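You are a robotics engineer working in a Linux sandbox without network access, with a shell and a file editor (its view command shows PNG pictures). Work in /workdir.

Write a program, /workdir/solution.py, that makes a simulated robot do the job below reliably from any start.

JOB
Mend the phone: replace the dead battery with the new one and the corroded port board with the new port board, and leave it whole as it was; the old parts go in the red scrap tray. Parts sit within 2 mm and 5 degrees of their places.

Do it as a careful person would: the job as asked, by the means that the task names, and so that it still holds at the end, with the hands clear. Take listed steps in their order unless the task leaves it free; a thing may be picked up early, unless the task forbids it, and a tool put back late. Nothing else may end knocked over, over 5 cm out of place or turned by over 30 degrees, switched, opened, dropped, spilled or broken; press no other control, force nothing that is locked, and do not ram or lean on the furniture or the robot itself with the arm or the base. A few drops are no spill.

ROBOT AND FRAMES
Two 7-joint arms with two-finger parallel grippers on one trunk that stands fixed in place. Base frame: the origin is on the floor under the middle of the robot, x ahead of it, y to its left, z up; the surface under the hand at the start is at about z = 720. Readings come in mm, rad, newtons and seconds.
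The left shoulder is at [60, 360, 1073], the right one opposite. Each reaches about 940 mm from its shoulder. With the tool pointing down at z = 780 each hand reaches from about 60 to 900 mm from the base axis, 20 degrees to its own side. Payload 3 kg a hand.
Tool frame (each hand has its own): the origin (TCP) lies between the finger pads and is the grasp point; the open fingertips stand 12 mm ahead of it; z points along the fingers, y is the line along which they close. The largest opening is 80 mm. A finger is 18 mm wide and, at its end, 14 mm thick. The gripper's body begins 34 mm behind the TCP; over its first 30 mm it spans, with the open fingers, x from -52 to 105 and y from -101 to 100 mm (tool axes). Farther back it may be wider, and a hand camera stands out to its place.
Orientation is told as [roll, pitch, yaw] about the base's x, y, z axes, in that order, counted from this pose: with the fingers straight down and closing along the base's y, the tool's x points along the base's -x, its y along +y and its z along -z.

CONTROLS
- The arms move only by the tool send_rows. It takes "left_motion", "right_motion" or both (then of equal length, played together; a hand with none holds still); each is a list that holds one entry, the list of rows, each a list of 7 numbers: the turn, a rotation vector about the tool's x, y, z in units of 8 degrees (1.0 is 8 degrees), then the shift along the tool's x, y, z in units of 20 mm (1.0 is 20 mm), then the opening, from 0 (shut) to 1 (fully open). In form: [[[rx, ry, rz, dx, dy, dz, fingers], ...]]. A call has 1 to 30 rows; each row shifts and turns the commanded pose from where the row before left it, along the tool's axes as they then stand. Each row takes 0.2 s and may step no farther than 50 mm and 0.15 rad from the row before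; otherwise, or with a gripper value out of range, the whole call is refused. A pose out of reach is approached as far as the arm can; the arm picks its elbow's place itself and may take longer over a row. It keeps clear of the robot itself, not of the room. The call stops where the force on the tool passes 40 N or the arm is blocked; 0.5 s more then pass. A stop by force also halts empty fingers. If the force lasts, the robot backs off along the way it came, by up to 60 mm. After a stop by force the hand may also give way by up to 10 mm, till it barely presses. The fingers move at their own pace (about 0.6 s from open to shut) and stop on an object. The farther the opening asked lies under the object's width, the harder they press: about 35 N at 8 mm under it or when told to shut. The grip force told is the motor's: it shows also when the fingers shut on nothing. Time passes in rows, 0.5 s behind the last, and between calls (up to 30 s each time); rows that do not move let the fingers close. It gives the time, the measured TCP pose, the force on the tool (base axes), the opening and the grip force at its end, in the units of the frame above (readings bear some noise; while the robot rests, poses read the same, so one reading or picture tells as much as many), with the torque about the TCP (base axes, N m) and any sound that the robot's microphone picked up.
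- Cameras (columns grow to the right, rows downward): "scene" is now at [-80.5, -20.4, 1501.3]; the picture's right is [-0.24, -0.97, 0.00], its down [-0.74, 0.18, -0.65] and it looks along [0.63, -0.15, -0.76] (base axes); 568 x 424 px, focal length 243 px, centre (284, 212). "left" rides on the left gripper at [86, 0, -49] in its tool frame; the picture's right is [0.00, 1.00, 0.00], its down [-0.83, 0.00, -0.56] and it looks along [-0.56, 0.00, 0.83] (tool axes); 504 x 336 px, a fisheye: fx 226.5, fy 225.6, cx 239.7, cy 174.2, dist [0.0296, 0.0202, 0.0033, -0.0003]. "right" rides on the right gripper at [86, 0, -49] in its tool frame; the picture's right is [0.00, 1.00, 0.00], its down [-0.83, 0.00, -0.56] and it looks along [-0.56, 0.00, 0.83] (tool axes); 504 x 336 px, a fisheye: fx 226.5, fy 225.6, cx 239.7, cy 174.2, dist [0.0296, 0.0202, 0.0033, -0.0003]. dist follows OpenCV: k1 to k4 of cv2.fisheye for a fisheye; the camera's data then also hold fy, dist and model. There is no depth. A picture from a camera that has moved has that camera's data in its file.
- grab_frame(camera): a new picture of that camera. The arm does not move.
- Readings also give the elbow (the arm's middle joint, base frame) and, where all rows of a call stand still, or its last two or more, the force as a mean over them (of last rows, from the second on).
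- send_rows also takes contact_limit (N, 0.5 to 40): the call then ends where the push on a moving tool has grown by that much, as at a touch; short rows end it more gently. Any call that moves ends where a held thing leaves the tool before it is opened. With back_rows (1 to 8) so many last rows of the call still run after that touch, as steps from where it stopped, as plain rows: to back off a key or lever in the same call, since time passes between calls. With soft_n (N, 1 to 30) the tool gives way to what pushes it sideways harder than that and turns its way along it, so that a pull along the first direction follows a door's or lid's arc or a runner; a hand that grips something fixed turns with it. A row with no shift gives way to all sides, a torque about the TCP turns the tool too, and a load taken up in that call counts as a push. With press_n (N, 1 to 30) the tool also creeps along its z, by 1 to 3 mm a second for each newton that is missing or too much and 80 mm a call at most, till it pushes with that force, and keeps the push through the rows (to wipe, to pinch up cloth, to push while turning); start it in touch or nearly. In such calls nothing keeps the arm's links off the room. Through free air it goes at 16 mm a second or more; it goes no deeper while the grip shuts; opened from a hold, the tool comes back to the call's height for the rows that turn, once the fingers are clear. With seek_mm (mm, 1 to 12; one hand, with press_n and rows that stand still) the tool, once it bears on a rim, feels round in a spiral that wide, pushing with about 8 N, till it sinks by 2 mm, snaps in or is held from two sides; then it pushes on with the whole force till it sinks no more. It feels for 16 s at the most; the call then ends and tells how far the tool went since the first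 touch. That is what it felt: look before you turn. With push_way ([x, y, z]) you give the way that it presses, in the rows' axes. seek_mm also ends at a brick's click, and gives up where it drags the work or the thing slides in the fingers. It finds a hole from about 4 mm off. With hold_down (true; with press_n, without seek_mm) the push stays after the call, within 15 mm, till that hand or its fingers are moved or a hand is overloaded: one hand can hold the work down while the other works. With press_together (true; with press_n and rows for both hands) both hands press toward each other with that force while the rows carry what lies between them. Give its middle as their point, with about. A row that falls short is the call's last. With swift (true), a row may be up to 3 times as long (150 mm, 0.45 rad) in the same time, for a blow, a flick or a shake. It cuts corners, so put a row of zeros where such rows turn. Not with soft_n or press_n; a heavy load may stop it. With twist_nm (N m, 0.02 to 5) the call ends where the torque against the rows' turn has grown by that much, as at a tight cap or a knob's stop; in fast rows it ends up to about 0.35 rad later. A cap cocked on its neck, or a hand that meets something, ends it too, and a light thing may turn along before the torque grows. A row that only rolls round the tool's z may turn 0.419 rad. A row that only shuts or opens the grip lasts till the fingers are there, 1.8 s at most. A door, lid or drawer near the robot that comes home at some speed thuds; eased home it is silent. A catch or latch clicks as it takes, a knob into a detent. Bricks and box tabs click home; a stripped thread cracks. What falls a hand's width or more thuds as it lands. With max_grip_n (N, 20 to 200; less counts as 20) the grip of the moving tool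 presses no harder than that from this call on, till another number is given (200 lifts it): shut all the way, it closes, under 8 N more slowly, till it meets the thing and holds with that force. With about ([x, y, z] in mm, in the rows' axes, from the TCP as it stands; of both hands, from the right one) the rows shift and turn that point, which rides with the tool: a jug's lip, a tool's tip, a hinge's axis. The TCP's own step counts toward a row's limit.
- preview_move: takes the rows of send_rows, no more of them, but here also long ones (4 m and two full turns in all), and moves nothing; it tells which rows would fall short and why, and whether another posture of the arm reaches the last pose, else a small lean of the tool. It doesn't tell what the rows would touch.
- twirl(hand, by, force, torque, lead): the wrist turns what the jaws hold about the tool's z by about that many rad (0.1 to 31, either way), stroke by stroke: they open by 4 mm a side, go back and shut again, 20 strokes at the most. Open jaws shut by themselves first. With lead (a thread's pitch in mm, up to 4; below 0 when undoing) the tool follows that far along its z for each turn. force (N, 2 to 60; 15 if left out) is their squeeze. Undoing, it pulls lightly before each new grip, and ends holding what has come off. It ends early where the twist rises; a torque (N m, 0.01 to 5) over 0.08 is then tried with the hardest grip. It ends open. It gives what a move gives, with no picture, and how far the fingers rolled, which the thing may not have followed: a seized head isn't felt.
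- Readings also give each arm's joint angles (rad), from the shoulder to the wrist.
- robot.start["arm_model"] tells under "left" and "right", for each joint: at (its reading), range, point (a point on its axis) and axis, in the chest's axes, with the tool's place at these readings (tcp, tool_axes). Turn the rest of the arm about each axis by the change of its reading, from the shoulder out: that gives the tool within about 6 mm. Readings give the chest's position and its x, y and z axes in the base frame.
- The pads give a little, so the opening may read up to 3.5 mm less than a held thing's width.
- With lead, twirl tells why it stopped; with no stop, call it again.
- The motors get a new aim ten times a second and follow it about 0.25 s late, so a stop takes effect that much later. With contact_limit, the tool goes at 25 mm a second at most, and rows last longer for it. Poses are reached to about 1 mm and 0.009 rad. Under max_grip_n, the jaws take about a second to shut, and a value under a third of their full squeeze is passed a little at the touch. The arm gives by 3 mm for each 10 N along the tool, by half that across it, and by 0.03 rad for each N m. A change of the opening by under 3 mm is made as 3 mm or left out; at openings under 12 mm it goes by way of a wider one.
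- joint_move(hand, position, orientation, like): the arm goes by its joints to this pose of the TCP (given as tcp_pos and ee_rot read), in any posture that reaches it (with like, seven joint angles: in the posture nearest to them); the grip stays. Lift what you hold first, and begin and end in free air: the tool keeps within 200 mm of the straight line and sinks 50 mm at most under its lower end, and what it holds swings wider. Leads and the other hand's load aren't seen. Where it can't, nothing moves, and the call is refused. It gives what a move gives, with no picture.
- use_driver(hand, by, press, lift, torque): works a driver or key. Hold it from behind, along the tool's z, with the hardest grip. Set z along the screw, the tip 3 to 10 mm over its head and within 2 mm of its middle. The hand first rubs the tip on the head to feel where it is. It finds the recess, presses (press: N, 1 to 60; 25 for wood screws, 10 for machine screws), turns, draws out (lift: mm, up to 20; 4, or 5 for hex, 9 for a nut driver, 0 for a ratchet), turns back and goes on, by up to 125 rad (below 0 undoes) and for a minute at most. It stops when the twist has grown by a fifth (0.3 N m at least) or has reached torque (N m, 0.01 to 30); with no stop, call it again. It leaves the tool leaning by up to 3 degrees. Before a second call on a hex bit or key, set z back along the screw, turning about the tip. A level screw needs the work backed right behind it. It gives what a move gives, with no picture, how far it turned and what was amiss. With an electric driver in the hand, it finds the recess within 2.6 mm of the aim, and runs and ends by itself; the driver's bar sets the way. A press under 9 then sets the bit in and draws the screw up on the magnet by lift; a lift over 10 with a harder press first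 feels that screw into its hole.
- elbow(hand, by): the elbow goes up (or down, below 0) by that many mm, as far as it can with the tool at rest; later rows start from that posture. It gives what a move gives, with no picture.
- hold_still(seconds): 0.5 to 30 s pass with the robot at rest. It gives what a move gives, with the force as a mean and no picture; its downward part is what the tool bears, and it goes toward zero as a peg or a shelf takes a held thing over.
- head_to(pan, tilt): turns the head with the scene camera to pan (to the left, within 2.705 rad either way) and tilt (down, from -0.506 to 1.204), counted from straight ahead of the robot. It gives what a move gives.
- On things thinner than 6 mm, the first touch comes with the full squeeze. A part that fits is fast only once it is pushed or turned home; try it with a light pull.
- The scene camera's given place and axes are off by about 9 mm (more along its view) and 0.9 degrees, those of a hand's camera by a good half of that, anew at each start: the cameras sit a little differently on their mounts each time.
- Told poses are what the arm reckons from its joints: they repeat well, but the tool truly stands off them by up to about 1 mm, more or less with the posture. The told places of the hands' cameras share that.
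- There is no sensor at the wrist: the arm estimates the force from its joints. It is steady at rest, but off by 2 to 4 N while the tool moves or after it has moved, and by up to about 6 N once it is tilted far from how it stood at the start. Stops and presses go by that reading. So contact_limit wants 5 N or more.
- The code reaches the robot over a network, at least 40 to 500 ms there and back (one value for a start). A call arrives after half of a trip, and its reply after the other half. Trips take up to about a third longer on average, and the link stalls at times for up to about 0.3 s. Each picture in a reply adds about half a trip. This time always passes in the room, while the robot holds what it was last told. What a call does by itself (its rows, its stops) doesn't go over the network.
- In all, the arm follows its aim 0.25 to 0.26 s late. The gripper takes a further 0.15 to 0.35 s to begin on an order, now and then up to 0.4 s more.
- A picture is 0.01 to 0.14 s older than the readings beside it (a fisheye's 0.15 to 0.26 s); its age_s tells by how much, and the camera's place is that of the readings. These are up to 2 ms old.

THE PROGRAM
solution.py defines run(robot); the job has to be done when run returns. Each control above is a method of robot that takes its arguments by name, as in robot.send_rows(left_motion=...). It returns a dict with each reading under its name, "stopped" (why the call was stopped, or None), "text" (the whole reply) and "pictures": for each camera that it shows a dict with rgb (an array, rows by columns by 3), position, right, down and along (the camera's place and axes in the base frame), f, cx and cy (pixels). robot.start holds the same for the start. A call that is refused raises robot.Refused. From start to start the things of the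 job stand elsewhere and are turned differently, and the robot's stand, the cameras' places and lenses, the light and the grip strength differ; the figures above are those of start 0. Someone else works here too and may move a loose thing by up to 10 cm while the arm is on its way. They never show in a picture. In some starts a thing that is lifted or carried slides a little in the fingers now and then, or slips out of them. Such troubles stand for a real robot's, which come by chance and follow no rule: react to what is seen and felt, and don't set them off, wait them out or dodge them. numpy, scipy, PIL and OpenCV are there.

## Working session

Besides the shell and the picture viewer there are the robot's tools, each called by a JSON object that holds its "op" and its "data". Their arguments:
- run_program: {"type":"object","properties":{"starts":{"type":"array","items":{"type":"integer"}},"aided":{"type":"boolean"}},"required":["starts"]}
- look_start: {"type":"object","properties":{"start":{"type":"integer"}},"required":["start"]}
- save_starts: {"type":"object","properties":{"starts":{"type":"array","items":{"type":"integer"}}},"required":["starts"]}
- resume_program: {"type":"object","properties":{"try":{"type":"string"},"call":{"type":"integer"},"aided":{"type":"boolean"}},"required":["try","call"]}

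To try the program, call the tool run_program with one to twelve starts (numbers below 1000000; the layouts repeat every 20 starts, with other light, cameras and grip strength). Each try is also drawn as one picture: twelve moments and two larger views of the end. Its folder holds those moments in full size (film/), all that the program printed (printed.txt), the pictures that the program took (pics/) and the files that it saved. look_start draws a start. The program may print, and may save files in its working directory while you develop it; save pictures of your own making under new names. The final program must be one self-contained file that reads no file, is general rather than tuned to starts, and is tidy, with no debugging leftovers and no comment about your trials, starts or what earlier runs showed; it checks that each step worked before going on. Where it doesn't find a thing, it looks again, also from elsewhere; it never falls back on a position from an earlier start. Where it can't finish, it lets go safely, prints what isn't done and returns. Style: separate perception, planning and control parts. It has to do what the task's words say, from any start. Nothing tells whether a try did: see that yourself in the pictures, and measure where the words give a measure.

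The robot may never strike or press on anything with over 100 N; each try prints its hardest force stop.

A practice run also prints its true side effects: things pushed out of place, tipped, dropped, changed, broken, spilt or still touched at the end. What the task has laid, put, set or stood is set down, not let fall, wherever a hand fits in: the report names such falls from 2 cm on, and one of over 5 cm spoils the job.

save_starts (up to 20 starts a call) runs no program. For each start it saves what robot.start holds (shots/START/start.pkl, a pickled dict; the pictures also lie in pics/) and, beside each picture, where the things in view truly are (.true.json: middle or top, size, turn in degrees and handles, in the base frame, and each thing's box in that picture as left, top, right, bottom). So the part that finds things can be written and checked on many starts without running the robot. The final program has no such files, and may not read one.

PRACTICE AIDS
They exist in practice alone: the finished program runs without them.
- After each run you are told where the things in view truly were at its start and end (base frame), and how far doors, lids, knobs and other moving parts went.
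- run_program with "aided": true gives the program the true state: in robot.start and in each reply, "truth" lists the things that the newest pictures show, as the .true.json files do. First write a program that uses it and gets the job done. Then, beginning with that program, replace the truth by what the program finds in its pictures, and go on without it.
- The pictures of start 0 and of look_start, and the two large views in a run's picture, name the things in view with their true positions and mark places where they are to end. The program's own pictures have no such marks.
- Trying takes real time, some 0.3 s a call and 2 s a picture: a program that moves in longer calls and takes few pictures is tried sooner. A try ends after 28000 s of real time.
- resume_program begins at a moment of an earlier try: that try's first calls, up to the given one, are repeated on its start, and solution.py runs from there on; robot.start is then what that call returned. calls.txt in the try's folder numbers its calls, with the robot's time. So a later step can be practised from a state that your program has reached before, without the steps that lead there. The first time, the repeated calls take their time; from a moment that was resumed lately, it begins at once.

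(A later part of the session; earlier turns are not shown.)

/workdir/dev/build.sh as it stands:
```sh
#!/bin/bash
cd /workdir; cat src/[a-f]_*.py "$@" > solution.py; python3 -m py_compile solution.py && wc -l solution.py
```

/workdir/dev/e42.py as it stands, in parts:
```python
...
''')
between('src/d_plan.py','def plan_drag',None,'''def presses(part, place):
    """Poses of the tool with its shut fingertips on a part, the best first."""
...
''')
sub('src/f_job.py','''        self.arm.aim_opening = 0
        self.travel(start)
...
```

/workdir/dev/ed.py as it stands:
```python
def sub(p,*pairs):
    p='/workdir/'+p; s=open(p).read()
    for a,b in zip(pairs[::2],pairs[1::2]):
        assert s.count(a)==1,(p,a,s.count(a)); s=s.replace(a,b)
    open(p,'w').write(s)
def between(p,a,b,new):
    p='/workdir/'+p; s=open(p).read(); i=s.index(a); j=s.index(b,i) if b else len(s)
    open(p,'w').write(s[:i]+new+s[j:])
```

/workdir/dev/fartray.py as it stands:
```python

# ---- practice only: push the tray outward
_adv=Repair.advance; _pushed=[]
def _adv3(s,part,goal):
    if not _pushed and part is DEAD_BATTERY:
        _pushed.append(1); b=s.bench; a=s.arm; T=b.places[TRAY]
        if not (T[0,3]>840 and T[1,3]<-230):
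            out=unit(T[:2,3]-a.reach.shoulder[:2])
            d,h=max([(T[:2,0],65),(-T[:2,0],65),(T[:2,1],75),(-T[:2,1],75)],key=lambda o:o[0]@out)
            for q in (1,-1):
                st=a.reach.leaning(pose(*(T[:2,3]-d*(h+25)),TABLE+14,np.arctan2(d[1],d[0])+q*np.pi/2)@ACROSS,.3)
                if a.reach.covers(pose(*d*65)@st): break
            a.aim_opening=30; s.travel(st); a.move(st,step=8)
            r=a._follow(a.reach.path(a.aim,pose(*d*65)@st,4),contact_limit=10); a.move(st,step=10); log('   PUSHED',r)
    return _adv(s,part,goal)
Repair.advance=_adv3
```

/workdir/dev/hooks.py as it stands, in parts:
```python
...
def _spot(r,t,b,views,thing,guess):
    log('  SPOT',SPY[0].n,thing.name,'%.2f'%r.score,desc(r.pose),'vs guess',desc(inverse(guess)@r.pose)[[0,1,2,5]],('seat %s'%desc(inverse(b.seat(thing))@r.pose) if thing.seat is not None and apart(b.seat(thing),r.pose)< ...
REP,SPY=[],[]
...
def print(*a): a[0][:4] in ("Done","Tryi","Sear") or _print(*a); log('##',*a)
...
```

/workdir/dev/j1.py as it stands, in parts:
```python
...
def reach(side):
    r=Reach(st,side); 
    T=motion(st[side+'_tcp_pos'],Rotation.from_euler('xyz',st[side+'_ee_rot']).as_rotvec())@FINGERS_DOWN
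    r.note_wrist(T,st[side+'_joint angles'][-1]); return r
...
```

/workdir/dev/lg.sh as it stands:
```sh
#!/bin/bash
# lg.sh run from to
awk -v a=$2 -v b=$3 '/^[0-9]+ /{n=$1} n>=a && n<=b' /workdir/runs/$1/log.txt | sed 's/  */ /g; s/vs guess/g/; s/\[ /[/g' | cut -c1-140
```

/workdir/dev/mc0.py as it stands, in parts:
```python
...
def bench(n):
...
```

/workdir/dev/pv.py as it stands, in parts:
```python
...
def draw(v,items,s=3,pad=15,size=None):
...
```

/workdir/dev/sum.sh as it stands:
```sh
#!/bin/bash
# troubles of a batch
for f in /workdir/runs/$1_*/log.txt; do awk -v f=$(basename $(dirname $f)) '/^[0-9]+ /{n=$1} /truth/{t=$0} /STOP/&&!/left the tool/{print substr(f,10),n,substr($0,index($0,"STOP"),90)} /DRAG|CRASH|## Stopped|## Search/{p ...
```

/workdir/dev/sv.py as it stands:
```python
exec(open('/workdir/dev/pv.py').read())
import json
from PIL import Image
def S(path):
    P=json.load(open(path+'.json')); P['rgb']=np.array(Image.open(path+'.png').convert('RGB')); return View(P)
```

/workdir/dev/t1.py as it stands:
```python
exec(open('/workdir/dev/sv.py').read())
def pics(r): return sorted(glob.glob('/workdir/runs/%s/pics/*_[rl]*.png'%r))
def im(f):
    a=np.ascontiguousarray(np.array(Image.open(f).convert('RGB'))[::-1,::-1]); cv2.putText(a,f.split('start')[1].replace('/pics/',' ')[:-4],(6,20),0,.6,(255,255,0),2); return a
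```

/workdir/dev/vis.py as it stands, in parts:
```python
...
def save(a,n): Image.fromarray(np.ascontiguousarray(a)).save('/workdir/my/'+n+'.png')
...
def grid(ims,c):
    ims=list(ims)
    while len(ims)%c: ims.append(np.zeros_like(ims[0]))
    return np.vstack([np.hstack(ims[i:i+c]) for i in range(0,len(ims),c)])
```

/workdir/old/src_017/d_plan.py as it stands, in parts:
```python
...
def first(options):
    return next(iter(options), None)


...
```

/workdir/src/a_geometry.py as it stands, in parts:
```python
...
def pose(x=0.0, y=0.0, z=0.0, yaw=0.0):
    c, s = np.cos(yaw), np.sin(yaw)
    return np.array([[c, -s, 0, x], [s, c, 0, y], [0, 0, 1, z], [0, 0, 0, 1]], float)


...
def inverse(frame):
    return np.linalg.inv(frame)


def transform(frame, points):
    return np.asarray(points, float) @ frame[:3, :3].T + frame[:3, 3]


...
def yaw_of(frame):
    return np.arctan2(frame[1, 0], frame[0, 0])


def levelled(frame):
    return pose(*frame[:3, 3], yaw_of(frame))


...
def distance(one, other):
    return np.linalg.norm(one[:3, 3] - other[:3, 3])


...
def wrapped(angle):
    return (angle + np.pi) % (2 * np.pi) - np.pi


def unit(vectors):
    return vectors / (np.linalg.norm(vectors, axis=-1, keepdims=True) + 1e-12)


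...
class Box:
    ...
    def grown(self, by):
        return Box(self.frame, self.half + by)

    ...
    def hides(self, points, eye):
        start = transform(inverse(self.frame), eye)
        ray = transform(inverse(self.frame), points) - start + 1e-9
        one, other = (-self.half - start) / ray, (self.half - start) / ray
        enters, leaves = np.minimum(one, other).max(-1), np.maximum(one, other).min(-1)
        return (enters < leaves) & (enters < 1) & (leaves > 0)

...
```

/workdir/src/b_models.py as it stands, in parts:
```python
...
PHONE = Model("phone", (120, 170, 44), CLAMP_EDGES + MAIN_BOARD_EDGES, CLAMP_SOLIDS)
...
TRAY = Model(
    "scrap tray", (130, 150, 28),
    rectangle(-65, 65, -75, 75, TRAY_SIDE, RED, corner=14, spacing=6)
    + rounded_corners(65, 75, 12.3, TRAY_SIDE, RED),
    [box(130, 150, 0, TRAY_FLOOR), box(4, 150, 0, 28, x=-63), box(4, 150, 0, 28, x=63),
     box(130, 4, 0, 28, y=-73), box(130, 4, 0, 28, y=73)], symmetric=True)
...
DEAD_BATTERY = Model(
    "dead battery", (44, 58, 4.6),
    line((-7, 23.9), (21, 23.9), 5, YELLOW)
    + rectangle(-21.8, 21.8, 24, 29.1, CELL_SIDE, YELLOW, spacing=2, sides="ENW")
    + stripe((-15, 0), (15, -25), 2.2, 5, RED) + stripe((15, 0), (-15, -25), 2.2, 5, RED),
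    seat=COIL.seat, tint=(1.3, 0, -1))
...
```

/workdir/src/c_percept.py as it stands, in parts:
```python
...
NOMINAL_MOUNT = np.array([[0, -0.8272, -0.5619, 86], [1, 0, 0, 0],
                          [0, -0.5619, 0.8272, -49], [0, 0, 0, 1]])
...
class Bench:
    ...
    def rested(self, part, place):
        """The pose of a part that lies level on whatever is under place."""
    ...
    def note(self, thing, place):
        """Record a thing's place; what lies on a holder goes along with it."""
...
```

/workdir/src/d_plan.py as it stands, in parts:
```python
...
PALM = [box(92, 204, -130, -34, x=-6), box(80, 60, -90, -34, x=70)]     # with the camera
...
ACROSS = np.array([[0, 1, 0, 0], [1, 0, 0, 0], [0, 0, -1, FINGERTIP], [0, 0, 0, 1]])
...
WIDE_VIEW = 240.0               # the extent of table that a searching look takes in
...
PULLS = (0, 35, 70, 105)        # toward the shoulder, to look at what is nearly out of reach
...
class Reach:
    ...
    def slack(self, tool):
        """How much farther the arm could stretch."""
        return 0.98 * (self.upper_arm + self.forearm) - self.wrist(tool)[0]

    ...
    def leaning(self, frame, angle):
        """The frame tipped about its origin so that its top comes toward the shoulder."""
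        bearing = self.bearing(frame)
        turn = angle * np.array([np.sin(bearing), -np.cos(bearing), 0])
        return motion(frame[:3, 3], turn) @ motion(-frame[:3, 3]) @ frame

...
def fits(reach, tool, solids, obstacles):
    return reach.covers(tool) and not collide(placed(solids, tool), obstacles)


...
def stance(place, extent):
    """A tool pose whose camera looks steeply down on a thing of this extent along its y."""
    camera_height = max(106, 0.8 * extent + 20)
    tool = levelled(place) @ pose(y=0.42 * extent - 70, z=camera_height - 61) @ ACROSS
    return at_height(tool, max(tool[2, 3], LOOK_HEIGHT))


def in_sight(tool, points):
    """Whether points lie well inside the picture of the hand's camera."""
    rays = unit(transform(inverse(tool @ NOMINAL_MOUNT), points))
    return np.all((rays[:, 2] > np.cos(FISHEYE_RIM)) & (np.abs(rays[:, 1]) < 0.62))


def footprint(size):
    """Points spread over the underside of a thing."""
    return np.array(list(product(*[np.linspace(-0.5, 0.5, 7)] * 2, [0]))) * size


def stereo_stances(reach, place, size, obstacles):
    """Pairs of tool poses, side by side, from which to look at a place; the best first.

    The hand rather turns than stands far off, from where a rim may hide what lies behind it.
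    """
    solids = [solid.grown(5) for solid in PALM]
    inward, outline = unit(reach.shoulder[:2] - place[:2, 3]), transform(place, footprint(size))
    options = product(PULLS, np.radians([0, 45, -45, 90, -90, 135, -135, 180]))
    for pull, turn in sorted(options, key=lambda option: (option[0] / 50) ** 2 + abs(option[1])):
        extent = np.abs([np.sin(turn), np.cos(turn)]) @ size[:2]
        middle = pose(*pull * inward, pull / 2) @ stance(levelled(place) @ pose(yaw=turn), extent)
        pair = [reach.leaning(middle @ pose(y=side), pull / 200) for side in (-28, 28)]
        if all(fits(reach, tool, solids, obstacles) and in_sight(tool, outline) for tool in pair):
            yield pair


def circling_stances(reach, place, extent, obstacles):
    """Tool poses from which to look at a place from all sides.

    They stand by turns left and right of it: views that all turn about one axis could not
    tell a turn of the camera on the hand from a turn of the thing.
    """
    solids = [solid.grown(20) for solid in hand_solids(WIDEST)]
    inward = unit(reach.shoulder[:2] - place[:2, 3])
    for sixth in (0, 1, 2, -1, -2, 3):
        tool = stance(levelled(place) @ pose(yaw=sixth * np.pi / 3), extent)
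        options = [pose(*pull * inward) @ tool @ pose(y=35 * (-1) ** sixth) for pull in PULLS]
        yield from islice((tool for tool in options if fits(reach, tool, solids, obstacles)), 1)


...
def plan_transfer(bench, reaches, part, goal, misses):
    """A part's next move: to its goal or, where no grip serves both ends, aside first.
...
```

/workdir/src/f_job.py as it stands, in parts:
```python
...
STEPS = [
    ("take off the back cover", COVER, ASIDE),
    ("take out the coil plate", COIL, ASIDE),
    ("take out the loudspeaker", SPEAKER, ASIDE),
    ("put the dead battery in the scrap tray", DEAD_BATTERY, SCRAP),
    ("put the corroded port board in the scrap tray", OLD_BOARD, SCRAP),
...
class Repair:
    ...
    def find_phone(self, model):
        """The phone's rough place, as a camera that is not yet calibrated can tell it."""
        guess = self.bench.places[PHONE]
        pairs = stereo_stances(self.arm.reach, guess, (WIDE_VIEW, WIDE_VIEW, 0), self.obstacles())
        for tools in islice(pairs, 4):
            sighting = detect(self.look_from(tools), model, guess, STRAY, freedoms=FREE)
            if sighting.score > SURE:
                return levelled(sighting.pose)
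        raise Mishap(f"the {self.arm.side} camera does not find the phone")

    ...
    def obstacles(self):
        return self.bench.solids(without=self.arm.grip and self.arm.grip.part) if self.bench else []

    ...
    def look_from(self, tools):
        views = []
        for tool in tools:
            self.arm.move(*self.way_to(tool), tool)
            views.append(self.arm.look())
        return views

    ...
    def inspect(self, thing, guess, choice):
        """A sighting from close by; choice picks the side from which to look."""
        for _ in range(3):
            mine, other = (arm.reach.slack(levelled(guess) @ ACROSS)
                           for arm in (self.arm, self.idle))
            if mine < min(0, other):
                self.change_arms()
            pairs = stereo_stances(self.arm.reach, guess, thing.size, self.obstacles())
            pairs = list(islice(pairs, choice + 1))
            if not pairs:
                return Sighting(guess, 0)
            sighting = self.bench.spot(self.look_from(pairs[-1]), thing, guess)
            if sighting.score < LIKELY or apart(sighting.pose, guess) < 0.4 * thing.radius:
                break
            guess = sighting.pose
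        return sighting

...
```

{"op": "run_program", "data": {"starts": [645,647,665,648], "aided": true}}

```text
start 645: the program ran to its end; ended at 683 s after 409 calls; force stops 0; side effects: ph scrap was pushed out of place; picture: runs/044_start645/film.png
truly, at the start (base frame, mm): new port board middle [507.0, -133.0, 732.0], turned 142.0 degrees; new battery middle [465.0, -207.0, 732.0], turned 157.0 degrees; back cover middle [660.0, -18.0, 759.0], turned -180.0 degrees; red scrap tray top [855.0, -143.0, 724.0], turned -180.0 degrees; leaflet middle [764.0, -398.0, 853.0], turned 180.0 degrees; new parts mat middle [482.0, -177.0, 725.0], turned 151.0 degrees; clamped phone middle [660.0, -27.0, 740.0], turned -180.0 degrees
truly, at the end (base frame, mm): new port board middle [660.0, 32.0, 757.0], turned 180.0 degrees; new battery middle [660.0, -12.0, 758.0], turned -180.0 degrees; back cover middle [660.0, -18.0, 759.0], turned -180.0 degrees; dead battery middle [886.0, -150.0, 726.0], turned 91.0 degrees; red scrap tray top [907.0, -142.0, 724.0], turned -179.0 degrees; new parts mat middle [482.0, -177.0, 725.0], turned 151.0 degrees

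start 647: the program ran to its end; ended at 830 s after 477 calls; force stops 0; side effects: ph scrap was pushed out of place; picture: runs/044_start647/film.png
truly, at the start (base frame, mm): new port board middle [698.0, -151.0, 732.0], turned -85.0 degrees; new battery middle [780.0, -130.0, 732.0], turned -70.0 degrees; back cover middle [718.0, 60.0, 759.0], turned -90.0 degrees; red scrap tray top [843.0, 255.0, 724.0], turned -90.0 degrees; new parts mat middle [746.0, -138.0, 725.0], turned -76.0 degrees; camera bezel middle [633.0, 460.0, 731.0], turned -78.0 degrees; clamped phone middle [727.0, 60.0, 740.0], turned -90.0 degrees; camera module middle [698.0, 459.0, 734.0], turned 105.0 degrees; red scrap tray middle [843.0, 255.0, 734.0], turned -90.0 degrees; dual sim holder middle [757.0, 458.0, 731.0], turned 87.0 degrees; camera bezel middle [638.0, 552.0, 731.0], turned -108.0 degrees
truly, at the end (base frame, mm): back cover middle [718.0, 60.0, 759.0], turned -90.0 degrees; dead battery middle [862.0, 255.0, 726.0], turned 90.0 degrees; corroded port board middle [886.0, 294.0, 726.0], turned 0.0 degrees; red scrap tray top [894.0, 254.0, 724.0], turned -90.0 degrees

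start 665: the program ran to its end; ended at 616 s after 365 calls; force stops 0; side effects: ph scrap was pushed out of place; picture: runs/044_start665/film.png
truly, at the start (base frame, mm): new port board middle [507.0, -133.0, 732.0], turned 142.0 degrees; new battery middle [465.0, -207.0, 732.0], turned 157.0 degrees; back cover middle [660.0, -18.0, 759.0], turned -180.0 degrees; red scrap tray top [855.0, -143.0, 724.0], turned -180.0 degrees; new parts mat middle [482.0, -177.0, 725.0], turned 151.0 degrees; clamped phone middle [660.0, -27.0, 740.0], turned -180.0 degrees; leaflet middle [764.0, -399.0, 853.0], turned 180.0 degrees
truly, at the end (base frame, mm): new port board middle [660.0, 31.0, 757.0], turned 180.0 degrees; new battery middle [660.0, -12.0, 758.0], turned -180.0 degrees; back cover middle [660.0, -18.0, 759.0], turned 180.0 degrees; dead battery middle [885.0, -149.0, 726.0], turned 91.0 degrees; red scrap tray top [907.0, -142.0, 724.0], turned -179.0 degrees; new parts mat middle [482.0, -177.0, 725.0], turned 151.0 degrees

start 648: the program ran to its end; ended at 668 s after 411 calls; force stops 0; side effects: none; picture: runs/044_start648/film.png
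truly, at the start (base frame, mm): new port board middle [428.0, -85.0, 732.0], turned 180.0 degrees; new battery middle [442.0, -169.0, 732.0], turned -165.0 degrees; back cover middle [610.0, -18.0, 759.0], turned -180.0 degrees; red scrap tray top [805.0, -143.0, 724.0], turned -180.0 degrees; leaflet middle [542.0, -364.0, 853.0], turned -173.0 degrees; new parts mat middle [436.0, -134.0, 725.0], turned -171.0 degrees; clamped phone middle [610.0, -27.0, 740.0], turned -180.0 degrees; red scrap tray middle [805.0, -143.0, 734.0], turned -180.0 degrees
truly, at the end (base frame, mm): new port board middle [610.0, 31.0, 757.0], turned 179.0 degrees; new battery middle [610.0, -12.0, 758.0], turned -180.0 degrees; back cover middle [610.0, -18.0, 759.0], turned -179.0 degrees; dead battery middle [836.0, -149.0, 726.0], turned 91.0 degrees; corroded port board middle [850.0, -110.0, 726.0], turned -180.0 degrees; red scrap tray top [850.0, -141.0, 724.0], turned -179.0 degrees; leaflet middle [542.0, -364.0, 853.0], turned -173.0 degrees
```

```bash
cd /workdir; dev/sum.sh 044; for s in 645 647 665 648; do echo == $s; cat runs/044_start$s/printed.txt; grep -E "PUSHED|SPOT [0-9]+ (scrap|dead|corr)|PLAN (dead|corr)" runs/044_start$s/log.txt | sed 's/  */ /g; s/vs guess/g/; s/\[ /[/g' | cut -c1-100; done
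```

```text
645 380 ## Searching for the dead battery.
645 END 409 drops 0
647 END 477 drops 0
648 124  7 (right hand): the held thing left the tool |  dead battery [ 703. -30. 731. -140. 14.]
648 END 411 drops 0
665 END 365 drops 0
== 645
 SPOT 39 scrap tray 0.99 [855. -142.6 720. 0. 0. 0. ] g [-0. 3.6 0. 0.6] 0.0s
 PUSHED None
 SPOT 116 dead battery 0.99 [659.9 -12.2 755.5 0. 0. -180. ] g [-0.1 -0.2 0. 0.1] seat [0. -0. 0. 0.
 PLAN dead battery Scrap [0. 0. 0.9 0. 0. 0. ] 5 3 [831. -126.6 729.1 -8.2 -2.5 90.2] 0.4s
 SPOT 137 dead battery 0.62 [909.5 -150.5 724. 0. 0. -89.3] g [-1.7 -24.4 0. 178.1] 2.2s
 SPOT 145 dead battery 1.00 [885.7 -150.4 724. 0. 0. 90.5] g [-0.4 -23.8 0. 179.9] 0.6s
 SPOT 152 dead battery 0.68 [884.5 -150.4 724. 0. 0. 90.7] g [0. 1.1 0. 0.1] 1.9s
 SPOT 158 corroded port board 0.90 [659.5 31. 755.5 0. 0. 179.9] g [0.5 -0.2 0. 0. ] seat [0.3 -0.5 
 PLAN corroded port board Scrap [0. 0. 0.9 0. 0. 0. ] 5 3 [867.7 -150.9 732.9 -16.7 -3.9 91.6] 1.0s
 SPOT 176 corroded port board 0.80 [866.6 -151.7 728.6 0. 0. 92.1] g [-1.2 1.5 0. 0.4] 0.1s
 SPOT 365 dead battery 0.66 [909.8 -150.3 724. 0. 0. -89.2] g [-0.2 -25.2 0. -179.8] 3.7s
 SPOT 373 dead battery 0.85 [885.8 -150.7 724. 0. 0. 90.8] g [0.1 -24. 0. 179.9] 1.5s
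 SPOT 380 dead battery 0.66 [909.8 -150.4 724. 0. 0. -89.1] g [0. -24. 0. -179.8] 3.5s
 SPOT 383 dead battery 0.60 [892. -151.3 719.1 6.6 0.1 91.5] g [-1. -7.4 -4.9 0.8] 3.3s
 SPOT 389 dead battery 0.65 [909.8 -150.6 724. 0. 0. -89. ] g [0.2 -17.2 6.9 179.5] 4.0s
 SPOT 395 dead battery 0.89 [885.4 -150.8 724. 0. 0. 90.9] g [-0.3 -24.4 0. 179.9] 1.3s
 SPOT 401 dead battery 0.58 [884.7 -151.3 724. 0. 0. 91. ] g [-0.5 0.7 0. 0.1] 3.6s
 SPOT 407 corroded port board 0.85 [866.5 -151.6 728.6 0. 0. 92.5] g [0.2 -0.7 0. 0.4] 0.2s
== 647
 SPOT 40 scrap tray 1.00 [842.9 253.4 720. 0. 0. -90. ] g [8.5 -10.4 0. 0.9] 0.4s
 PUSHED None
 SPOT 118 dead battery 0.98 [711.2 58.6 755.5 0. 0. -90.1] g [0.1 -0.4 0. 0.1] seat [-0. -0.1 0. 0. 
 PLAN dead battery Scrap [0. 0. 0.9 0. 0. 0. ] 5 3 [810.9 253.4 724. 0. 0. -90. ] 0.0s
 SPOT 143 dead battery 0.81 [862.6 254. 724. 0. 0. 89.3] g [0.3 0.5 0. -0.2] 0.1s
 SPOT 150 corroded port board 0.95 [668.5 58.4 757.1 3.1 1.1 -90.4] g [0.3 0.2 1.6 -0.3] seat [0.3 -
 PLAN corroded port board Scrap [0. 0. 0.9 0. 0. 0. ] 5 3 [887.4 293.7 734.4 -1.3 -17.1 -0.2] 0.6s
 SPOT 170 corroded port board 0.95 [886.1 292.7 724. 0. 0. 0.4] g [-1.7 -0.9 0. 0.9] 0.1s
 SPOT 467 dead battery 0.83 [861.5 254.3 724. 0. 0. 89.4] g [0.5 -0.6 0. -0.1] 0.2s
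 SPOT 474 corroded port board 0.92 [885.9 292.8 724. 0. 0. 0.3] g [-0.1 0.1 0. -0.1] 0.2s
== 665
 SPOT 39 scrap tray 1.00 [854.6 -142.6 720. 0. 0. -0.1] g [-2.5 5.3 0. -0.7] 0.0s
 PUSHED None
 SPOT 116 dead battery 1.00 [659.4 -11.6 755.5 0. 0. 179.9] g [-0.1 -0.5 0. -0. ] seat [0.1 -0.1 0. 
 PLAN dead battery Scrap [0. 0. 0.9 0. 0. 0. ] 5 3 [830.6 -126.5 729.1 -8.2 -2.5 90.1] 0.4s
 SPOT 137 dead battery 0.71 [884.4 -149.3 724. 0. 0. 91.2] g [1. -0.2 0. -1.3] 1.9s
 SPOT 143 corroded port board 0.95 [658.9 31.3 755.5 0. 0. -180. ] g [0.7 -0. 0. 0.1] seat [0.3 -0.5
 PLAN corroded port board Scrap [0. 0. 0.9 0. 0. 0. ] 5 3 [867.8 -150.5 732.8 -16.8 -3.8 92. ] 0.8s
 SPOT 163 corroded port board 0.95 [867.9 -149.8 728.6 0. 0. 92.8] g [-0.1 0.9 0. 0.6] 0.1s
 SPOT 357 dead battery 0.66 [884.1 -149.5 724. 0. 0. 91.1] g [-0.2 0.2 0. -0. ] 3.8s
 SPOT 363 corroded port board 0.94 [867.8 -149.6 728.6 0. 0. 92.9] g [0.2 0.1 0. 0. ] 0.2s
== 648
 SPOT 39 scrap tray 0.99 [804.2 -141.2 720. 0. 0. 0.3] g [-2.1 -2.3 0. -0.8] 0.0s
 PUSHED None
 SPOT 116 dead battery 0.99 [608.9 -11.3 755.5 0. 0. -179.8] g [0.2 -0.3 0. -0. ] seat [-0.1 0. 0. 0
 PLAN dead battery Scrap [0. 0. 0.9 0. 0. 0. ] 5 3 [804.4 -173.2 724. 0. 0. -179.7] 0.0s
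 SPOT 131 dead battery 0.98 [700.9 -29.1 728. -9.7 -9.7 -139.7] g [-44.8 -21.6 -27.5 40.2] 1.5s
 SPOT 137 dead battery 0.99 [701.3 -29.2 728.2 -9.6 -9.9 -139.7] g [-0.3 0.3 0.3 -0.1] 0.2s
 PLAN dead battery Scrap [0. 0. 0.9 0. 0. 0. ] 0.0 10 [804.4 -173.2 724. 0. 0. -179.7] 0.0s
 SPOT 159 dead battery 0.85 [839.3 -148.4 724. 0. 0. 90.9] g [-0.3 1.1 0. -0.2] 0.1s
 SPOT 165 corroded port board 0.95 [608.9 31.9 755.5 0. 0. -179.8] g [-0.2 -0.1 0. 0.1] seat [0.2 -0
 PLAN corroded port board Scrap [0. 0. 0.9 0. 0. 0. ] 5 3 [854.9 -108.4 734.5 -5.1 16.5 -179.8] 0.5s
 SPOT 183 corroded port board 0.94 [849.1 -109.1 724. 0. 0. -179.4] g [6.1 0.1 0. -0.1] 2.5s
 SPOT 401 dead battery 0.81 [835. -147.9 724. 0. 0. 90.7] g [0.8 -2. 0. -0.1] 0.2s
 SPOT 408 corroded port board 0.96 [848.9 -109.1 724. 0. 0. -179.4] g [0.2 -0.1 0. -0. ] 0.5s
```

```bash
cd /workdir/dev; cat > /tmp/e7.py <<'E'
exec(open('/workdir/dev/t1.py').read())
ims=[]
for run,n,g in [('044_start645',137,pose(885,-150.4,724,np.radians(90.5))),('044_start645',365,pose(885,-150.4,724,np.radians(90.5))),('044_start665',137,pose(884.4,-149.3,724,np.radians(91))),('043_start610',130,pose(830.2,-243,724,np.radians(90.3))),('044_start647',143,pose(862.6,254,724,np.radians(89.3))),('044_start648',401,pose(835,-147.9,724,np.radians(90.7)))]:
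    v=W(run,n); ims.append(np.ascontiguousarray(draw(v,[(DEAD_BATTERY,g)],s=4,size=(480,440))))
save(grid(ims,3),'a')
E
python3 - < /tmp/e7.py && echo ok
```

```text
ok
```

View /workdir/my/a.png

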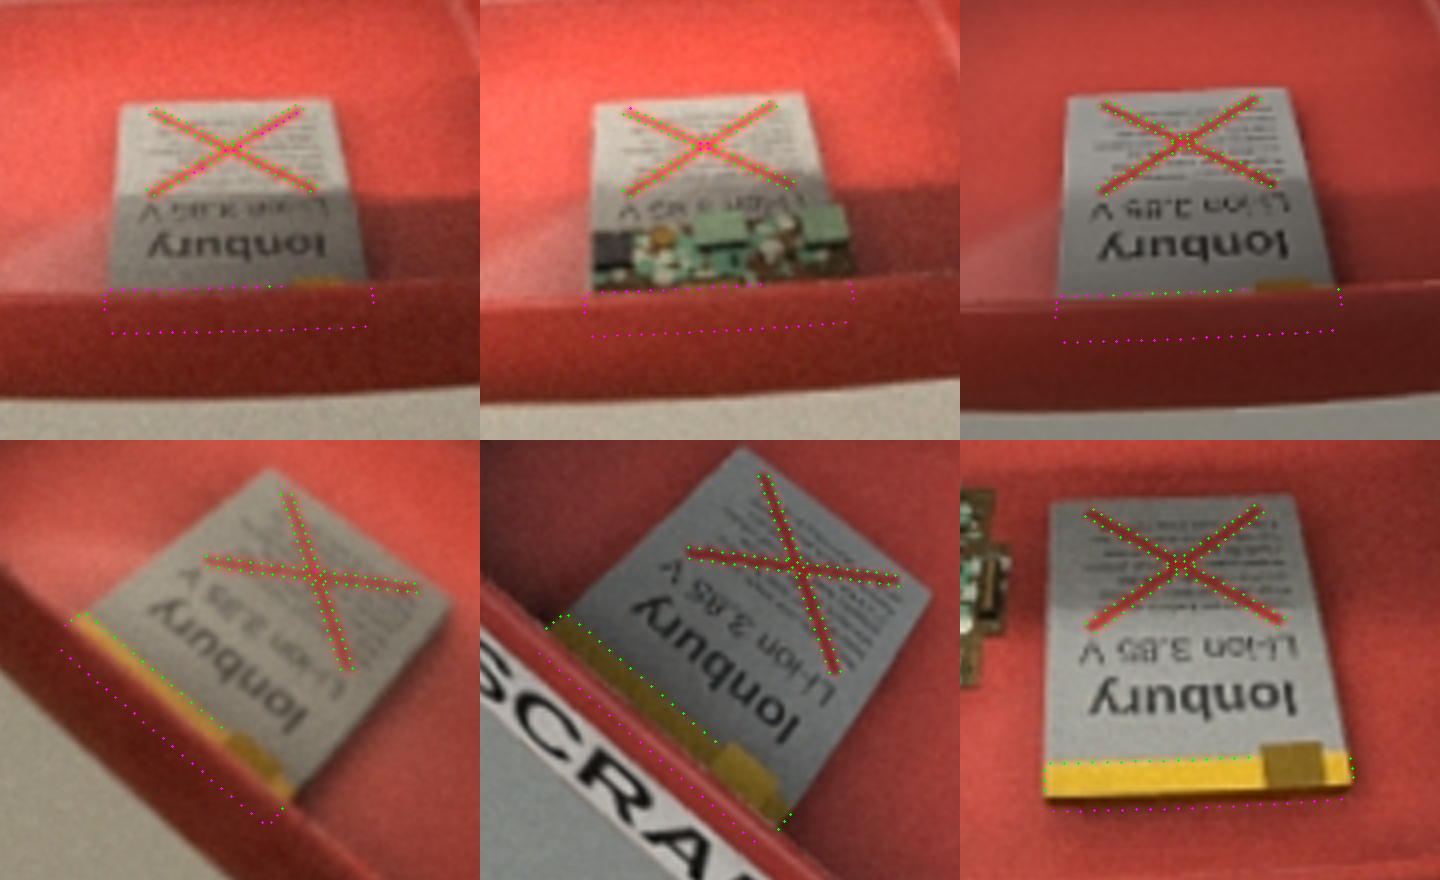

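```bash
cd /workdir/dev; python3 - <<'E'
from ed import *
between('src/d_plan.py','def stereo_stances','def circling_stances','''def hidden_share(tool, points, obstacles):
    eye = (tool @ NOMINAL_MOUNT)[:3, 3]
    return np.any([solid.hides(points, eye) for solid in obstacles], axis=0).mean()


def stereo_stances(reach, place, size, obstacles):
    """Pairs of tool poses, side by side, from which to look at a place; the best first."""
    solids = [solid.grown(5) for solid in PALM]
    inward, outline = unit(reach.shoulder[:2] - place[:2, 3]), transform(place, footprint(size))
    top, options = outline + (size[2] + 1) * place[:3, 2], []
    for pull, turn in product(PULLS, np.radians([0, 45, -45, 90, -90, 135, -135, 180])):
        extent = np.abs([np.sin(turn), np.cos(turn)]) @ size[:2]
        middle = pose(*pull * inward, pull / 2) @ stance(levelled(place) @ pose(yaw=turn), extent)
        pair = [reach.leaning(middle @ pose(y=side), pull / 200) for side in (-28, 28)]
        if all(fits(reach, tool, solids, obstacles) and in_sight(tool, outline) for tool in pair):
            hidden = sum(hidden_share(tool, top, obstacles) for tool in pair)
            options.append(((pull / 40) ** 2 + abs(turn) + 10 * hidden, pair))
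    return [pair for _, pair in sorted(options, key=lambda option: option[0])]


''')
sub('src/f_job.py','''        guess = self.bench.places[PHONE]
        pairs = stereo_stances(self.arm.reach, guess, (WIDE_VIEW, WIDE_VIEW, 0), self.obstacles())
        for tools in islice(pairs, 4):
''','''        guess, size = self.bench.places[PHONE], (WIDE_VIEW, WIDE_VIEW, PHONE.height)
        for tools in stereo_stances(self.arm.reach, guess, size, self.obstacles())[:4]:
''','''            pairs = list(islice(pairs, choice + 1))
''','','self.look_from(pairs[-1])','self.look_from(pairs[choice % len(pairs)])')
E
cat > /tmp/e8.py <<'E'
from mc0 import *
def old(reach, place, size, obstacles):
    solids = [solid.grown(5) for solid in PALM]
    inward, outline = unit(reach.shoulder[:2] - place[:2, 3]), transform(place, footprint(size))
    options = product(PULLS, np.radians([0, 45, -45, 90, -90, 135, -135, 180]))
    for pull, turn in sorted(options, key=lambda o:o[0]+70*abs(o[1])):
        extent = np.abs([np.sin(turn), np.cos(turn)]) @ size[:2]
        middle = pose(*pull * inward, pull / 2) @ stance(levelled(place) @ pose(yaw=turn), extent)
        pair = [middle @ pose(y=side) for side in (-28, 28)]
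        if all(fits(reach, tool, solids, obstacles) and in_sight(tool, outline) for tool in pair): return pair
def rep(n,b,r,p,size=None,force=False):
    size=size or p.size; P=b.places[p]; A=old(r,P,size,b.solids()); t=time.time(); B=stereo_stances(r,P,size,b.solids())[0]; t=time.time()-t
    top=transform(P,footprint(size)+[0,0,size[2]+1])
    f=lambda pr: pr and (round(np.degrees(wrapped(yaw_of(pr[0]@inverse(ACROSS))-yaw_of(P)))),round(np.mean([distance(x@NOMINAL_MOUNT,P) for x in pr])),[round(float(hidden_share(x,top,b.solids())),2) for x in pr])
    if force or distance(A[0],B[0])>1: print(n,p.name,f(A),f(B),'%.2fs'%t)
for n in range(20):
    b,rs=bench(n)
    tray=b.places[TRAY]@ACROSS
    if rs[1].slack(tray)>rs[0].slack(tray): rs=rs[::-1]
    rep(n,b,rs[0],PHONE,(240,240,44)); rep(n,b,rs[0],TRAY); rep(n,b,rs[0],PHONE)
    for w,p,g in STEPS[:10]:
        pl=plan_transfer(b,rs,p,g,[]); rep(n,b,pl.reach,p); b.note(p,b.rested(p,pl.spot)); rep(n,b,pl.reach,p)
print('far')
for n,T,P in [(5,pose(907,-142,720),pose(885,-150,724,1.58)),(10,pose(853,-244,720),pose(829,-244,724,1.57)),(10,pose(845,-244,720),pose(824,-244,724,1.57)),(7,pose(894,254,720,-1.57),pose(862,255,724,1.57))]:
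    b,rs=bench(n); b.note(TRAY,T); b.note(DEAD_BATTERY,P); rep(n,b,rs[n==7],DEAD_BATTERY,force=True)
E
time python3 - < /tmp/e8.py
```

```text
0 corroded port board (45, 116, [0.0, 0.0]) (0, 133, [0.0, 0.0]) 0.13s
5 scrap tray (0, 213, [0.0, 0.0]) (0, 184, [0.0, 0.0]) 0.08s
5 corroded port board (0, 165, [0.0, 0.0]) (45, 139, [0.0, 0.0]) 0.08s
8 corroded port board (45, 116, [0.0, 0.0]) (0, 133, [0.0, 0.0]) 0.10s
10 scrap tray (0, 210, [0.0, 0.0]) (0, 184, [0.0, 0.0]) 0.11s
10 corroded port board (0, 164, [0.0, 0.0]) (0, 134, [0.0, 0.0]) 0.11s
far
5 dead battery (-45, 210, [0.14, 0.14]) (135, 141, [0.0, 0.0]) 0.08s
10 dead battery (0, 182, [0.14, 0.14]) (90, 137, [0.0, 0.0]) 0.10s
10 dead battery (0, 148, [0.0, 0.0]) (0, 139, [0.0, 0.0]) 0.11s
7 dead battery (0, 182, [0.14, 0.14]) (90, 138, [0.0, 0.0]) 0.11s
real	1m33.142s
user	1m33.081s
sys	0m0.128s
```

```bash
cd /workdir; dev/build.sh dev/hooks.py dev/fartray.py
```

```text
1847 solution.py
```

{"op": "run_program", "data": {"starts": [645,647,610,674], "aided": true}}

```text
start 645: the program ran to its end; ended at 587 s after 358 calls; force stops 0; side effects: ph scrap was pushed out of place; picture: runs/045_start645/film.png
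truly, at the start (base frame, mm): new port board middle [507.0, -133.0, 732.0], turned 142.0 degrees; new battery middle [465.0, -207.0, 732.0], turned 157.0 degrees; back cover middle [660.0, -18.0, 759.0], turned -180.0 degrees; red scrap tray top [855.0, -143.0, 724.0], turned -180.0 degrees; leaflet middle [764.0, -398.0, 853.0], turned 180.0 degrees; new parts mat middle [482.0, -177.0, 725.0], turned 151.0 degrees; clamped phone middle [660.0, -27.0, 740.0], turned -180.0 degrees
truly, at the end (base frame, mm): new port board middle [660.0, 31.0, 757.0], turned 180.0 degrees; new battery middle [660.0, -12.0, 758.0], turned -180.0 degrees; back cover middle [660.0, -18.0, 759.0], turned -180.0 degrees; dead battery middle [885.0, -150.0, 726.0], turned 90.0 degrees; red scrap tray top [907.0, -142.0, 724.0], turned -179.0 degrees; new parts mat middle [482.0, -177.0, 725.0], turned 151.0 degrees

start 647: the program ran to its end; ended at 730 s after 403 calls; force stops 0; side effects: ph scrap was pushed out of place; picture: runs/045_start647/film.png
truly, at the start (base frame, mm): new port board middle [698.0, -151.0, 732.0], turned -85.0 degrees; new battery middle [780.0, -130.0, 732.0], turned -70.0 degrees; back cover middle [718.0, 60.0, 759.0], turned -90.0 degrees; red scrap tray top [843.0, 255.0, 724.0], turned -90.0 degrees; new parts mat middle [746.0, -138.0, 725.0], turned -76.0 degrees; camera bezel middle [633.0, 460.0, 731.0], turned -78.0 degrees; clamped phone middle [727.0, 60.0, 740.0], turned -90.0 degrees; camera module middle [698.0, 459.0, 734.0], turned 105.0 degrees; red scrap tray middle [843.0, 255.0, 734.0], turned -90.0 degrees; dual sim holder middle [757.0, 458.0, 731.0], turned 87.0 degrees; camera bezel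 middle [638.0, 552.0, 731.0], turned -108.0 degrees
truly, at the end (base frame, mm): back cover middle [718.0, 59.0, 759.0], turned -90.0 degrees; dead battery middle [863.0, 255.0, 726.0], turned 90.0 degrees; corroded port board middle [875.0, 296.0, 728.0], turned 46.0 degrees; red scrap tray top [896.0, 254.0, 724.0], turned -90.0 degrees

start 610: the program ran to its end; ended at 600 s after 347 calls; force stops 0; side effects: none; picture: runs/045_start610/film.png
truly, at the start (base frame, mm): new port board middle [459.0, -149.0, 732.0], turned -175.0 degrees; new battery middle [479.0, -232.0, 732.0], turned -160.0 degrees; back cover middle [660.0, -118.0, 759.0], turned -180.0 degrees; red scrap tray top [855.0, -243.0, 724.0], turned -180.0 degrees; new parts mat middle [471.0, -198.0, 725.0], turned -166.0 degrees; leaflet middle [723.0, -439.0, 853.0], turned 180.0 degrees; clamped phone middle [660.0, -127.0, 740.0], turned -180.0 degrees
truly, at the end (base frame, mm): new port board middle [660.0, -69.0, 757.0], turned -180.0 degrees; new battery middle [660.0, -112.0, 758.0], turned 180.0 degrees; back cover middle [660.0, -118.0, 759.0], turned -180.0 degrees; dead battery middle [826.0, -242.0, 726.0], turned 90.0 degrees; corroded port board middle [850.0, -204.0, 726.0], turned 178.0 degrees; red scrap tray top [849.0, -243.0, 724.0], turned 180.0 degrees; new parts mat middle [471.0, -198.0, 725.0], turned -166.0 degrees

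start 674: the program ran to its end; ended at 580 s after 323 calls; force stops 0; side effects: ph scrap was pushed out of place; ph frame was pushed out of place; picture: runs/045_start674/film.png
truly, at the start (base frame, mm): new port board middle [431.0, 24.0, 732.0], turned 175.0 degrees; new battery middle [436.0, -61.0, 732.0], turned -170.0 degrees; back cover middle [610.0, -18.0, 759.0], turned -180.0 degrees; red scrap tray top [805.0, -143.0, 724.0], turned -180.0 degrees; leaflet middle [572.0, -348.0, 853.0], turned 175.0 degrees; clamped phone middle [610.0, -27.0, 740.0], turned -180.0 degrees; red scrap tray middle [805.0, -143.0, 734.0], turned -180.0 degrees; new parts mat middle [434.0, -26.0, 725.0], turned -176.0 degrees
truly, at the end (base frame, mm): new port board middle [548.0, 18.0, 757.0], turned 178.0 degrees; new battery middle [547.0, -25.0, 758.0], turned 178.0 degrees; loudspeaker middle [548.0, 18.0, 759.0], turned 178.0 degrees; coil plate middle [547.0, -25.0, 759.0], turned 178.0 degrees; back cover middle [622.0, -23.0, 735.0], turned 179.0 degrees; dead battery middle [833.0, -151.0, 726.0], turned 91.0 degrees; corroded port board middle [864.0, -190.0, 726.0], turned 179.0 degrees; red scrap tray top [857.0, -142.0, 724.0], turned -179.0 degrees; leaflet middle [572.0, -348.0, 853.0], turned 175.0 degrees
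Stopped: no hand can get at the back cover.
Not done: refit the back cover; see that the dead battery is still in the tray; see that the corroded port board is still in the tray.
```

```bash
cd /workdir; dev/sum.sh 045; for s in 645 647 610 674; do echo == $s; cat runs/045_start$s/printed.txt; grep -E "SPOT [0-9]+ (scrap|dead|corr)" runs/045_start$s/log.txt | sed 's/  */ /g; s/vs guess/g/; s/\[ /[/g' | cut -c1-70; done; cat dev/stress.py
```

```text
610 END 347 drops 0
645 132 the right hand fell short of its aim. |  dead battery [ 885. -150. 726. 90. 0.]
645 END 358 drops 0
647 156 the left hand was stopped in row 21 (left hand): the held thing left the tool; |  corroded port board [875. 296. 728. 46. 7.]
647 END 403 drops 0
674 313  12 (right hand): the held thing left the too |  new parts mat [422. -23. 725. 178. 0.]
674 321 ## Stopped: no hand can get at the back cover.
674 END 323 drops 0
== 645
 SPOT 39 scrap tray 0.98 [855. -142.6 720. 0. 0. -0.1] g [1.3 3.3 0. 0
 SPOT 116 dead battery 1.00 [659.9 -11.9 755.5 0. 0. 180. ] g [0.1 -0.
 SPOT 140 dead battery 0.99 [884.7 -150.8 724. 0. 0. 90.3] g [-0.4 -0.
 SPOT 146 corroded port board 0.89 [659.6 31.3 755.5 0. 0. 179.9] g [0
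 SPOT 164 corroded port board 0.89 [867.1 -151. 728.6 0. 0. 90.8] g [0
 SPOT 349 dead battery 0.92 [884.9 -150.6 724. 0. 0. 90.4] g [0.1 -0.2
 SPOT 355 corroded port board 0.92 [867. -151.7 728.6 0. 0. 91.1] g [-
== 647
 SPOT 40 scrap tray 0.99 [842.9 253.2 720. 0. 0. -90.1] g [8.7 -10.5 0
 SPOT 118 dead battery 0.99 [711.4 58.8 755.5 0. 0. -90. ] g [-0.3 -0.
 SPOT 143 dead battery 0.93 [862.8 253.3 724. 0. 0. 89.6] g [-0.2 0.4 
 SPOT 150 corroded port board 0.91 [668.1 58.3 755.5 0. 0. -90.2] g [0
 SPOT 163 corroded port board 0.91 [875.4 295.1 726.6 -3. 3.6 46. ] g 
 SPOT 169 corroded port board 0.88 [875.7 294.8 726.8 -3.8 5.1 45.9] g
 SPOT 394 dead battery 0.89 [863. 253.9 724. 0. 0. 89.6] g [-0. 1. 0. 
 SPOT 400 corroded port board 0.95 [875.5 294.9 726.4 -2.7 6. 46.1] g 
== 610
 SPOT 39 scrap tray 0.99 [855. -243. 720. 0. 0. 0.] g [7.4 -6.1 0. -0.
 SPOT 112 dead battery 1.00 [659.8 -112.1 755.5 0. 0. -179.9] g [0.1 -
 SPOT 130 dead battery 0.89 [830.2 -243.2 724. 0. 0. 90.3] g [-0.4 0.9
 SPOT 136 corroded port board 0.80 [659.5 -69.1 755.5 0. 0. -179.6] g 
 SPOT 154 corroded port board 0.95 [849.1 -203.9 724. 0. 0. 178.2] g [
 SPOT 339 dead battery 0.89 [826.4 -243.1 724. 0. 0. 90.1] g [-0. -2.4
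 SPOT 345 corroded port board 0.92 [849. -203.8 724. 0. 0. 178.2] g [0
== 674
Stopped: no hand can get at the back cover.
Not done: refit the back cover; see that the dead battery is still in the tray; see that the corroded port board is still in the tray.
 SPOT 39 scrap tray 0.99 [805.7 -141.9 720. 0. 0. 0. ] g [-3.7 1.1 0. 
 SPOT 116 dead battery 0.99 [610.6 -11.7 755.5 0. 0. -180. ] g [0.2 -0
 SPOT 137 dead battery 0.89 [833.6 -151.3 724. 0. 0. 90.9] g [-0.5 1.5
 SPOT 143 corroded port board 0.92 [610.3 31.5 755.5 0. 0. 179.9] g [0
 SPOT 161 corroded port board 0.94 [864.5 -189.8 724. 0. 0. 179. ] g [

# ---- practice only: drop the load at random
_rng=[None]; _dropped=set()
_getattr=Spy.__getattr__
def _ga(s,k):
    f=_getattr(s,k)
    if k!='send_rows': return f
    def call(**kw):
        if _rng[0] is None: _rng[0]=np.random.default_rng(int(s.start['pictures']['scene']['rgb'].sum()))
        rng=_rng[0]; g=REP[0].arm.grip; h=[x for x in kw if x.endswith('_motion')][0]; rows=kw[h][0]
        far=np.abs(np.array(rows)[:,3:5]).sum()*20>60
        if g and far and 'contact_limit' not in kw and STEP[0] not in _dropped:
            _dropped.add(STEP[0])
            if rng.random()<0.6:
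                i=int(rng.integers(0,max(1,len(rows)-2))); rows=[list(r) for r in rows[:i+4]]
                for r in rows[i:]: r[6]=(g.width+6)/80
                log('   DROP',g.part.name); f(**{h:[rows]}); d=f(**{h:[[[0]*6+[(g.width-12)/80]]*3]})
                d['stopped']='stopped: dropped'; return d
        return f(**kw)
    return call
Spy.__getattr__=_ga
STEP=[0]
_wrap(Repair,'persist',lambda *a:STEP.__setitem__(0,STEP[0]+1))
```

```bash
cd /workdir; dev/lg.sh 045_start674 300 323; grep -E "NOTE|PLAN back" runs/045_start674/log.txt | sed 's/  */ /g'; cd dev; cat > /tmp/e2.py <<'E'
exec(open('/workdir/dev/t1.py').read())
p=pics('045_start674')
save(grid([im(f) for f in p[-6:]],3),'a')
E
python3 - < /tmp/e2.py && echo ok
```

```text
300 pic right
 SPOT 300 coil plate 0.91 [610.6 -11.9 755.5 0. 0. 179.9] g [0.2 -0.2 -1.7 0.3] seat [0. 0.3 0. 0. 0. -0.1] 0.2s
## Done: refit the coil plate.
301 t530 r n9 [728.6 18.4 811.1] [-8.6 -5. 90.5] o20.5 g0 F[0.6 -1.1 -1.7] 
302 t530 r n1 [728.5 18.5 811.2] [-8.7 -5. 90.5] o20.5 g0 F[0.6 -1.1 -1.8] 
303 pic right
304 t533 r n6 [672.9 18.4 811. ] [-8.5 -5.1 90.4] o20.5 g0 F[1.6 -0.4 -1.2] 
305 t534 r n1 [672.9 18.5 810.9] [-8.5 -5.1 90.4] o20.5 g0 F[1.7 -0.3 -1.1] 
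306 pic right
 SPOT 306 back cover 0.90 [731.1 18.8 720. 0. 0. -180. ] g [-0.1 0.1 0. 0. ] 0.1s
 PLAN back cover Seat [0. 0. 1.8 0. 0. 0. ] 0.0 10 [610.6 -17.6 755. 0. 0. 180. ] 0.0s
307 t536 r n5 [731. 18.4 771.3] [0. -0.2 90.1] o70.4 g0 F[0.1 -1.4 -0.6] 
308 t539 r n10 [730.9 18. 743.1] [0. -0.3 90.1] o70.4 g0 F[-0.2 0.1 0.1] CL 
309 t540 r n2 [731. 18. 742.1] [0. -0.3 90.1] o70.4 g0 F[0.1 -0.1 0.9] 
310 t543 r n12 [731.1 18.1 735.5] [0. -0.3 90.1] o70.4 g0 F[0.7 -0.3 0.3] CL 
311 t545 r n4 [731.4 18.3 736.1] [0. 0.1 90.1] o59.5 g16 F[-0.3 -0.8 1.7] 
312 t547 r n5 [731.1 18.4 744.6] [0. 0.1 90.1] o59.5 g16 F[1.2 -0.8 -3. ] 
 truth back cover [731. 19. 733. -180. 0.]
313 t551 r n12 [619.9 -19.4 791. ] [-1.5 -0.6 89.7] o22.6 g7 F[7.3 2. 2.1] STOP stopped in row 12 (right hand): the held thing left the tool
 truth new port board [549. 18. 757. 178. 0.]
 truth new battery [547. -25. 758. 178. 0.]
 truth loudspeaker [548. 18. 759. 178. 0.]
 truth coil plate [547. -25. 759. 178. 0.]
 truth back cover [602. -18. 772. 178. 14.]
 truth clamped phone [547. -40. 740. 178. 0.]
 truth new parts mat [422. -23. 725. 178. 0.]
## Trying again: the right hand was stopped in row 12 (right hand): the held thing left the tool; the commanded pose is now the measured one
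314 t554 r n3 [620.4 -19.9 792.5] [-1.7 -0.7 89.7] o68.2 g0 F[0.5 -0.2 -1.6] 
 truth back cover [622. -23. 735. 179. 21.]
315 t556 r n6 [644.9 -1.4 831. ] [0.5 0.1 89.7] o68.2 g0 F[-1. -1.2 -2.3] 
316 t557 r n2 [648.7 -1.8 835.6] [-0.1 0.1 89.7] o68.2 g0 F[-0.7 0.1 -1.7] 
317 t558 r n1 [648.7 -1.8 835.6] [-0.1 0.1 89.7] o68.2 g0 F[-0.8 0. -1.7] 
318 pic right
319 t560 r n6 [592.4 -1.5 834.5] [-0.1 0.1 89.7] o68.2 g0 F[0.6 0.4 -1.2] 
320 t561 r n1 [592.4 -1.5 834.4] [-0.1 0.1 89.7] o68.2 g0 F[0.6 0.5 -1.2] 
321 pic right
 SPOT 321 back cover 0.98 [621.4 -23. 731.3 -0.1 -21. 178.6] g [-1.2 4.2 -30.4 -1.1] seat [-10.8 5.3 -23.7 -0.1 -21. -1.4] 1.5s
## Stopped: no hand can get at the back cover.
## Not done: refit the back cover; see that the dead battery is still in the tray; see that the corroded port board is still in the tray.
322 t577 r n20 [641.1 -159.7 1061.6] [-0.2 0.1 -0.1] o68.2 g0 F[-0.4 0.6 -2.5] 
323 t580 r JM [389.5 -360.3 1114. ] off [-0.54 -0.32 -0.5 ] [0.02 -0.73 -0.02 2.62 -0.01 1.25 0.01] [-89. -364. 1364.] o68.2 
real 728 cpu 40
 NOTE phone [ 3. -1.3 0.5]
 NOTE scrap tray [-3.7 1.1 -0.4]
 PLAN back cover Aside [0. 0. 1.8 0. 0. 0. ] 0.0 10 [ 730.7 18.7 720. 0. 0. -180. ] 0.7s
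 NOTE scrap tray [52.6 -0.3 0.7]
 NOTE scrap tray [-1.4 -0.1 -0. ]
 NOTE mat of new parts [-2.5 1.8 -0.2]
 PLAN back cover Seat [0. 0. 1.8 0. 0. 0. ] 0.0 10 [610.6 -17.6 755. 0. 0. 180. ] 0.0s
ok
```

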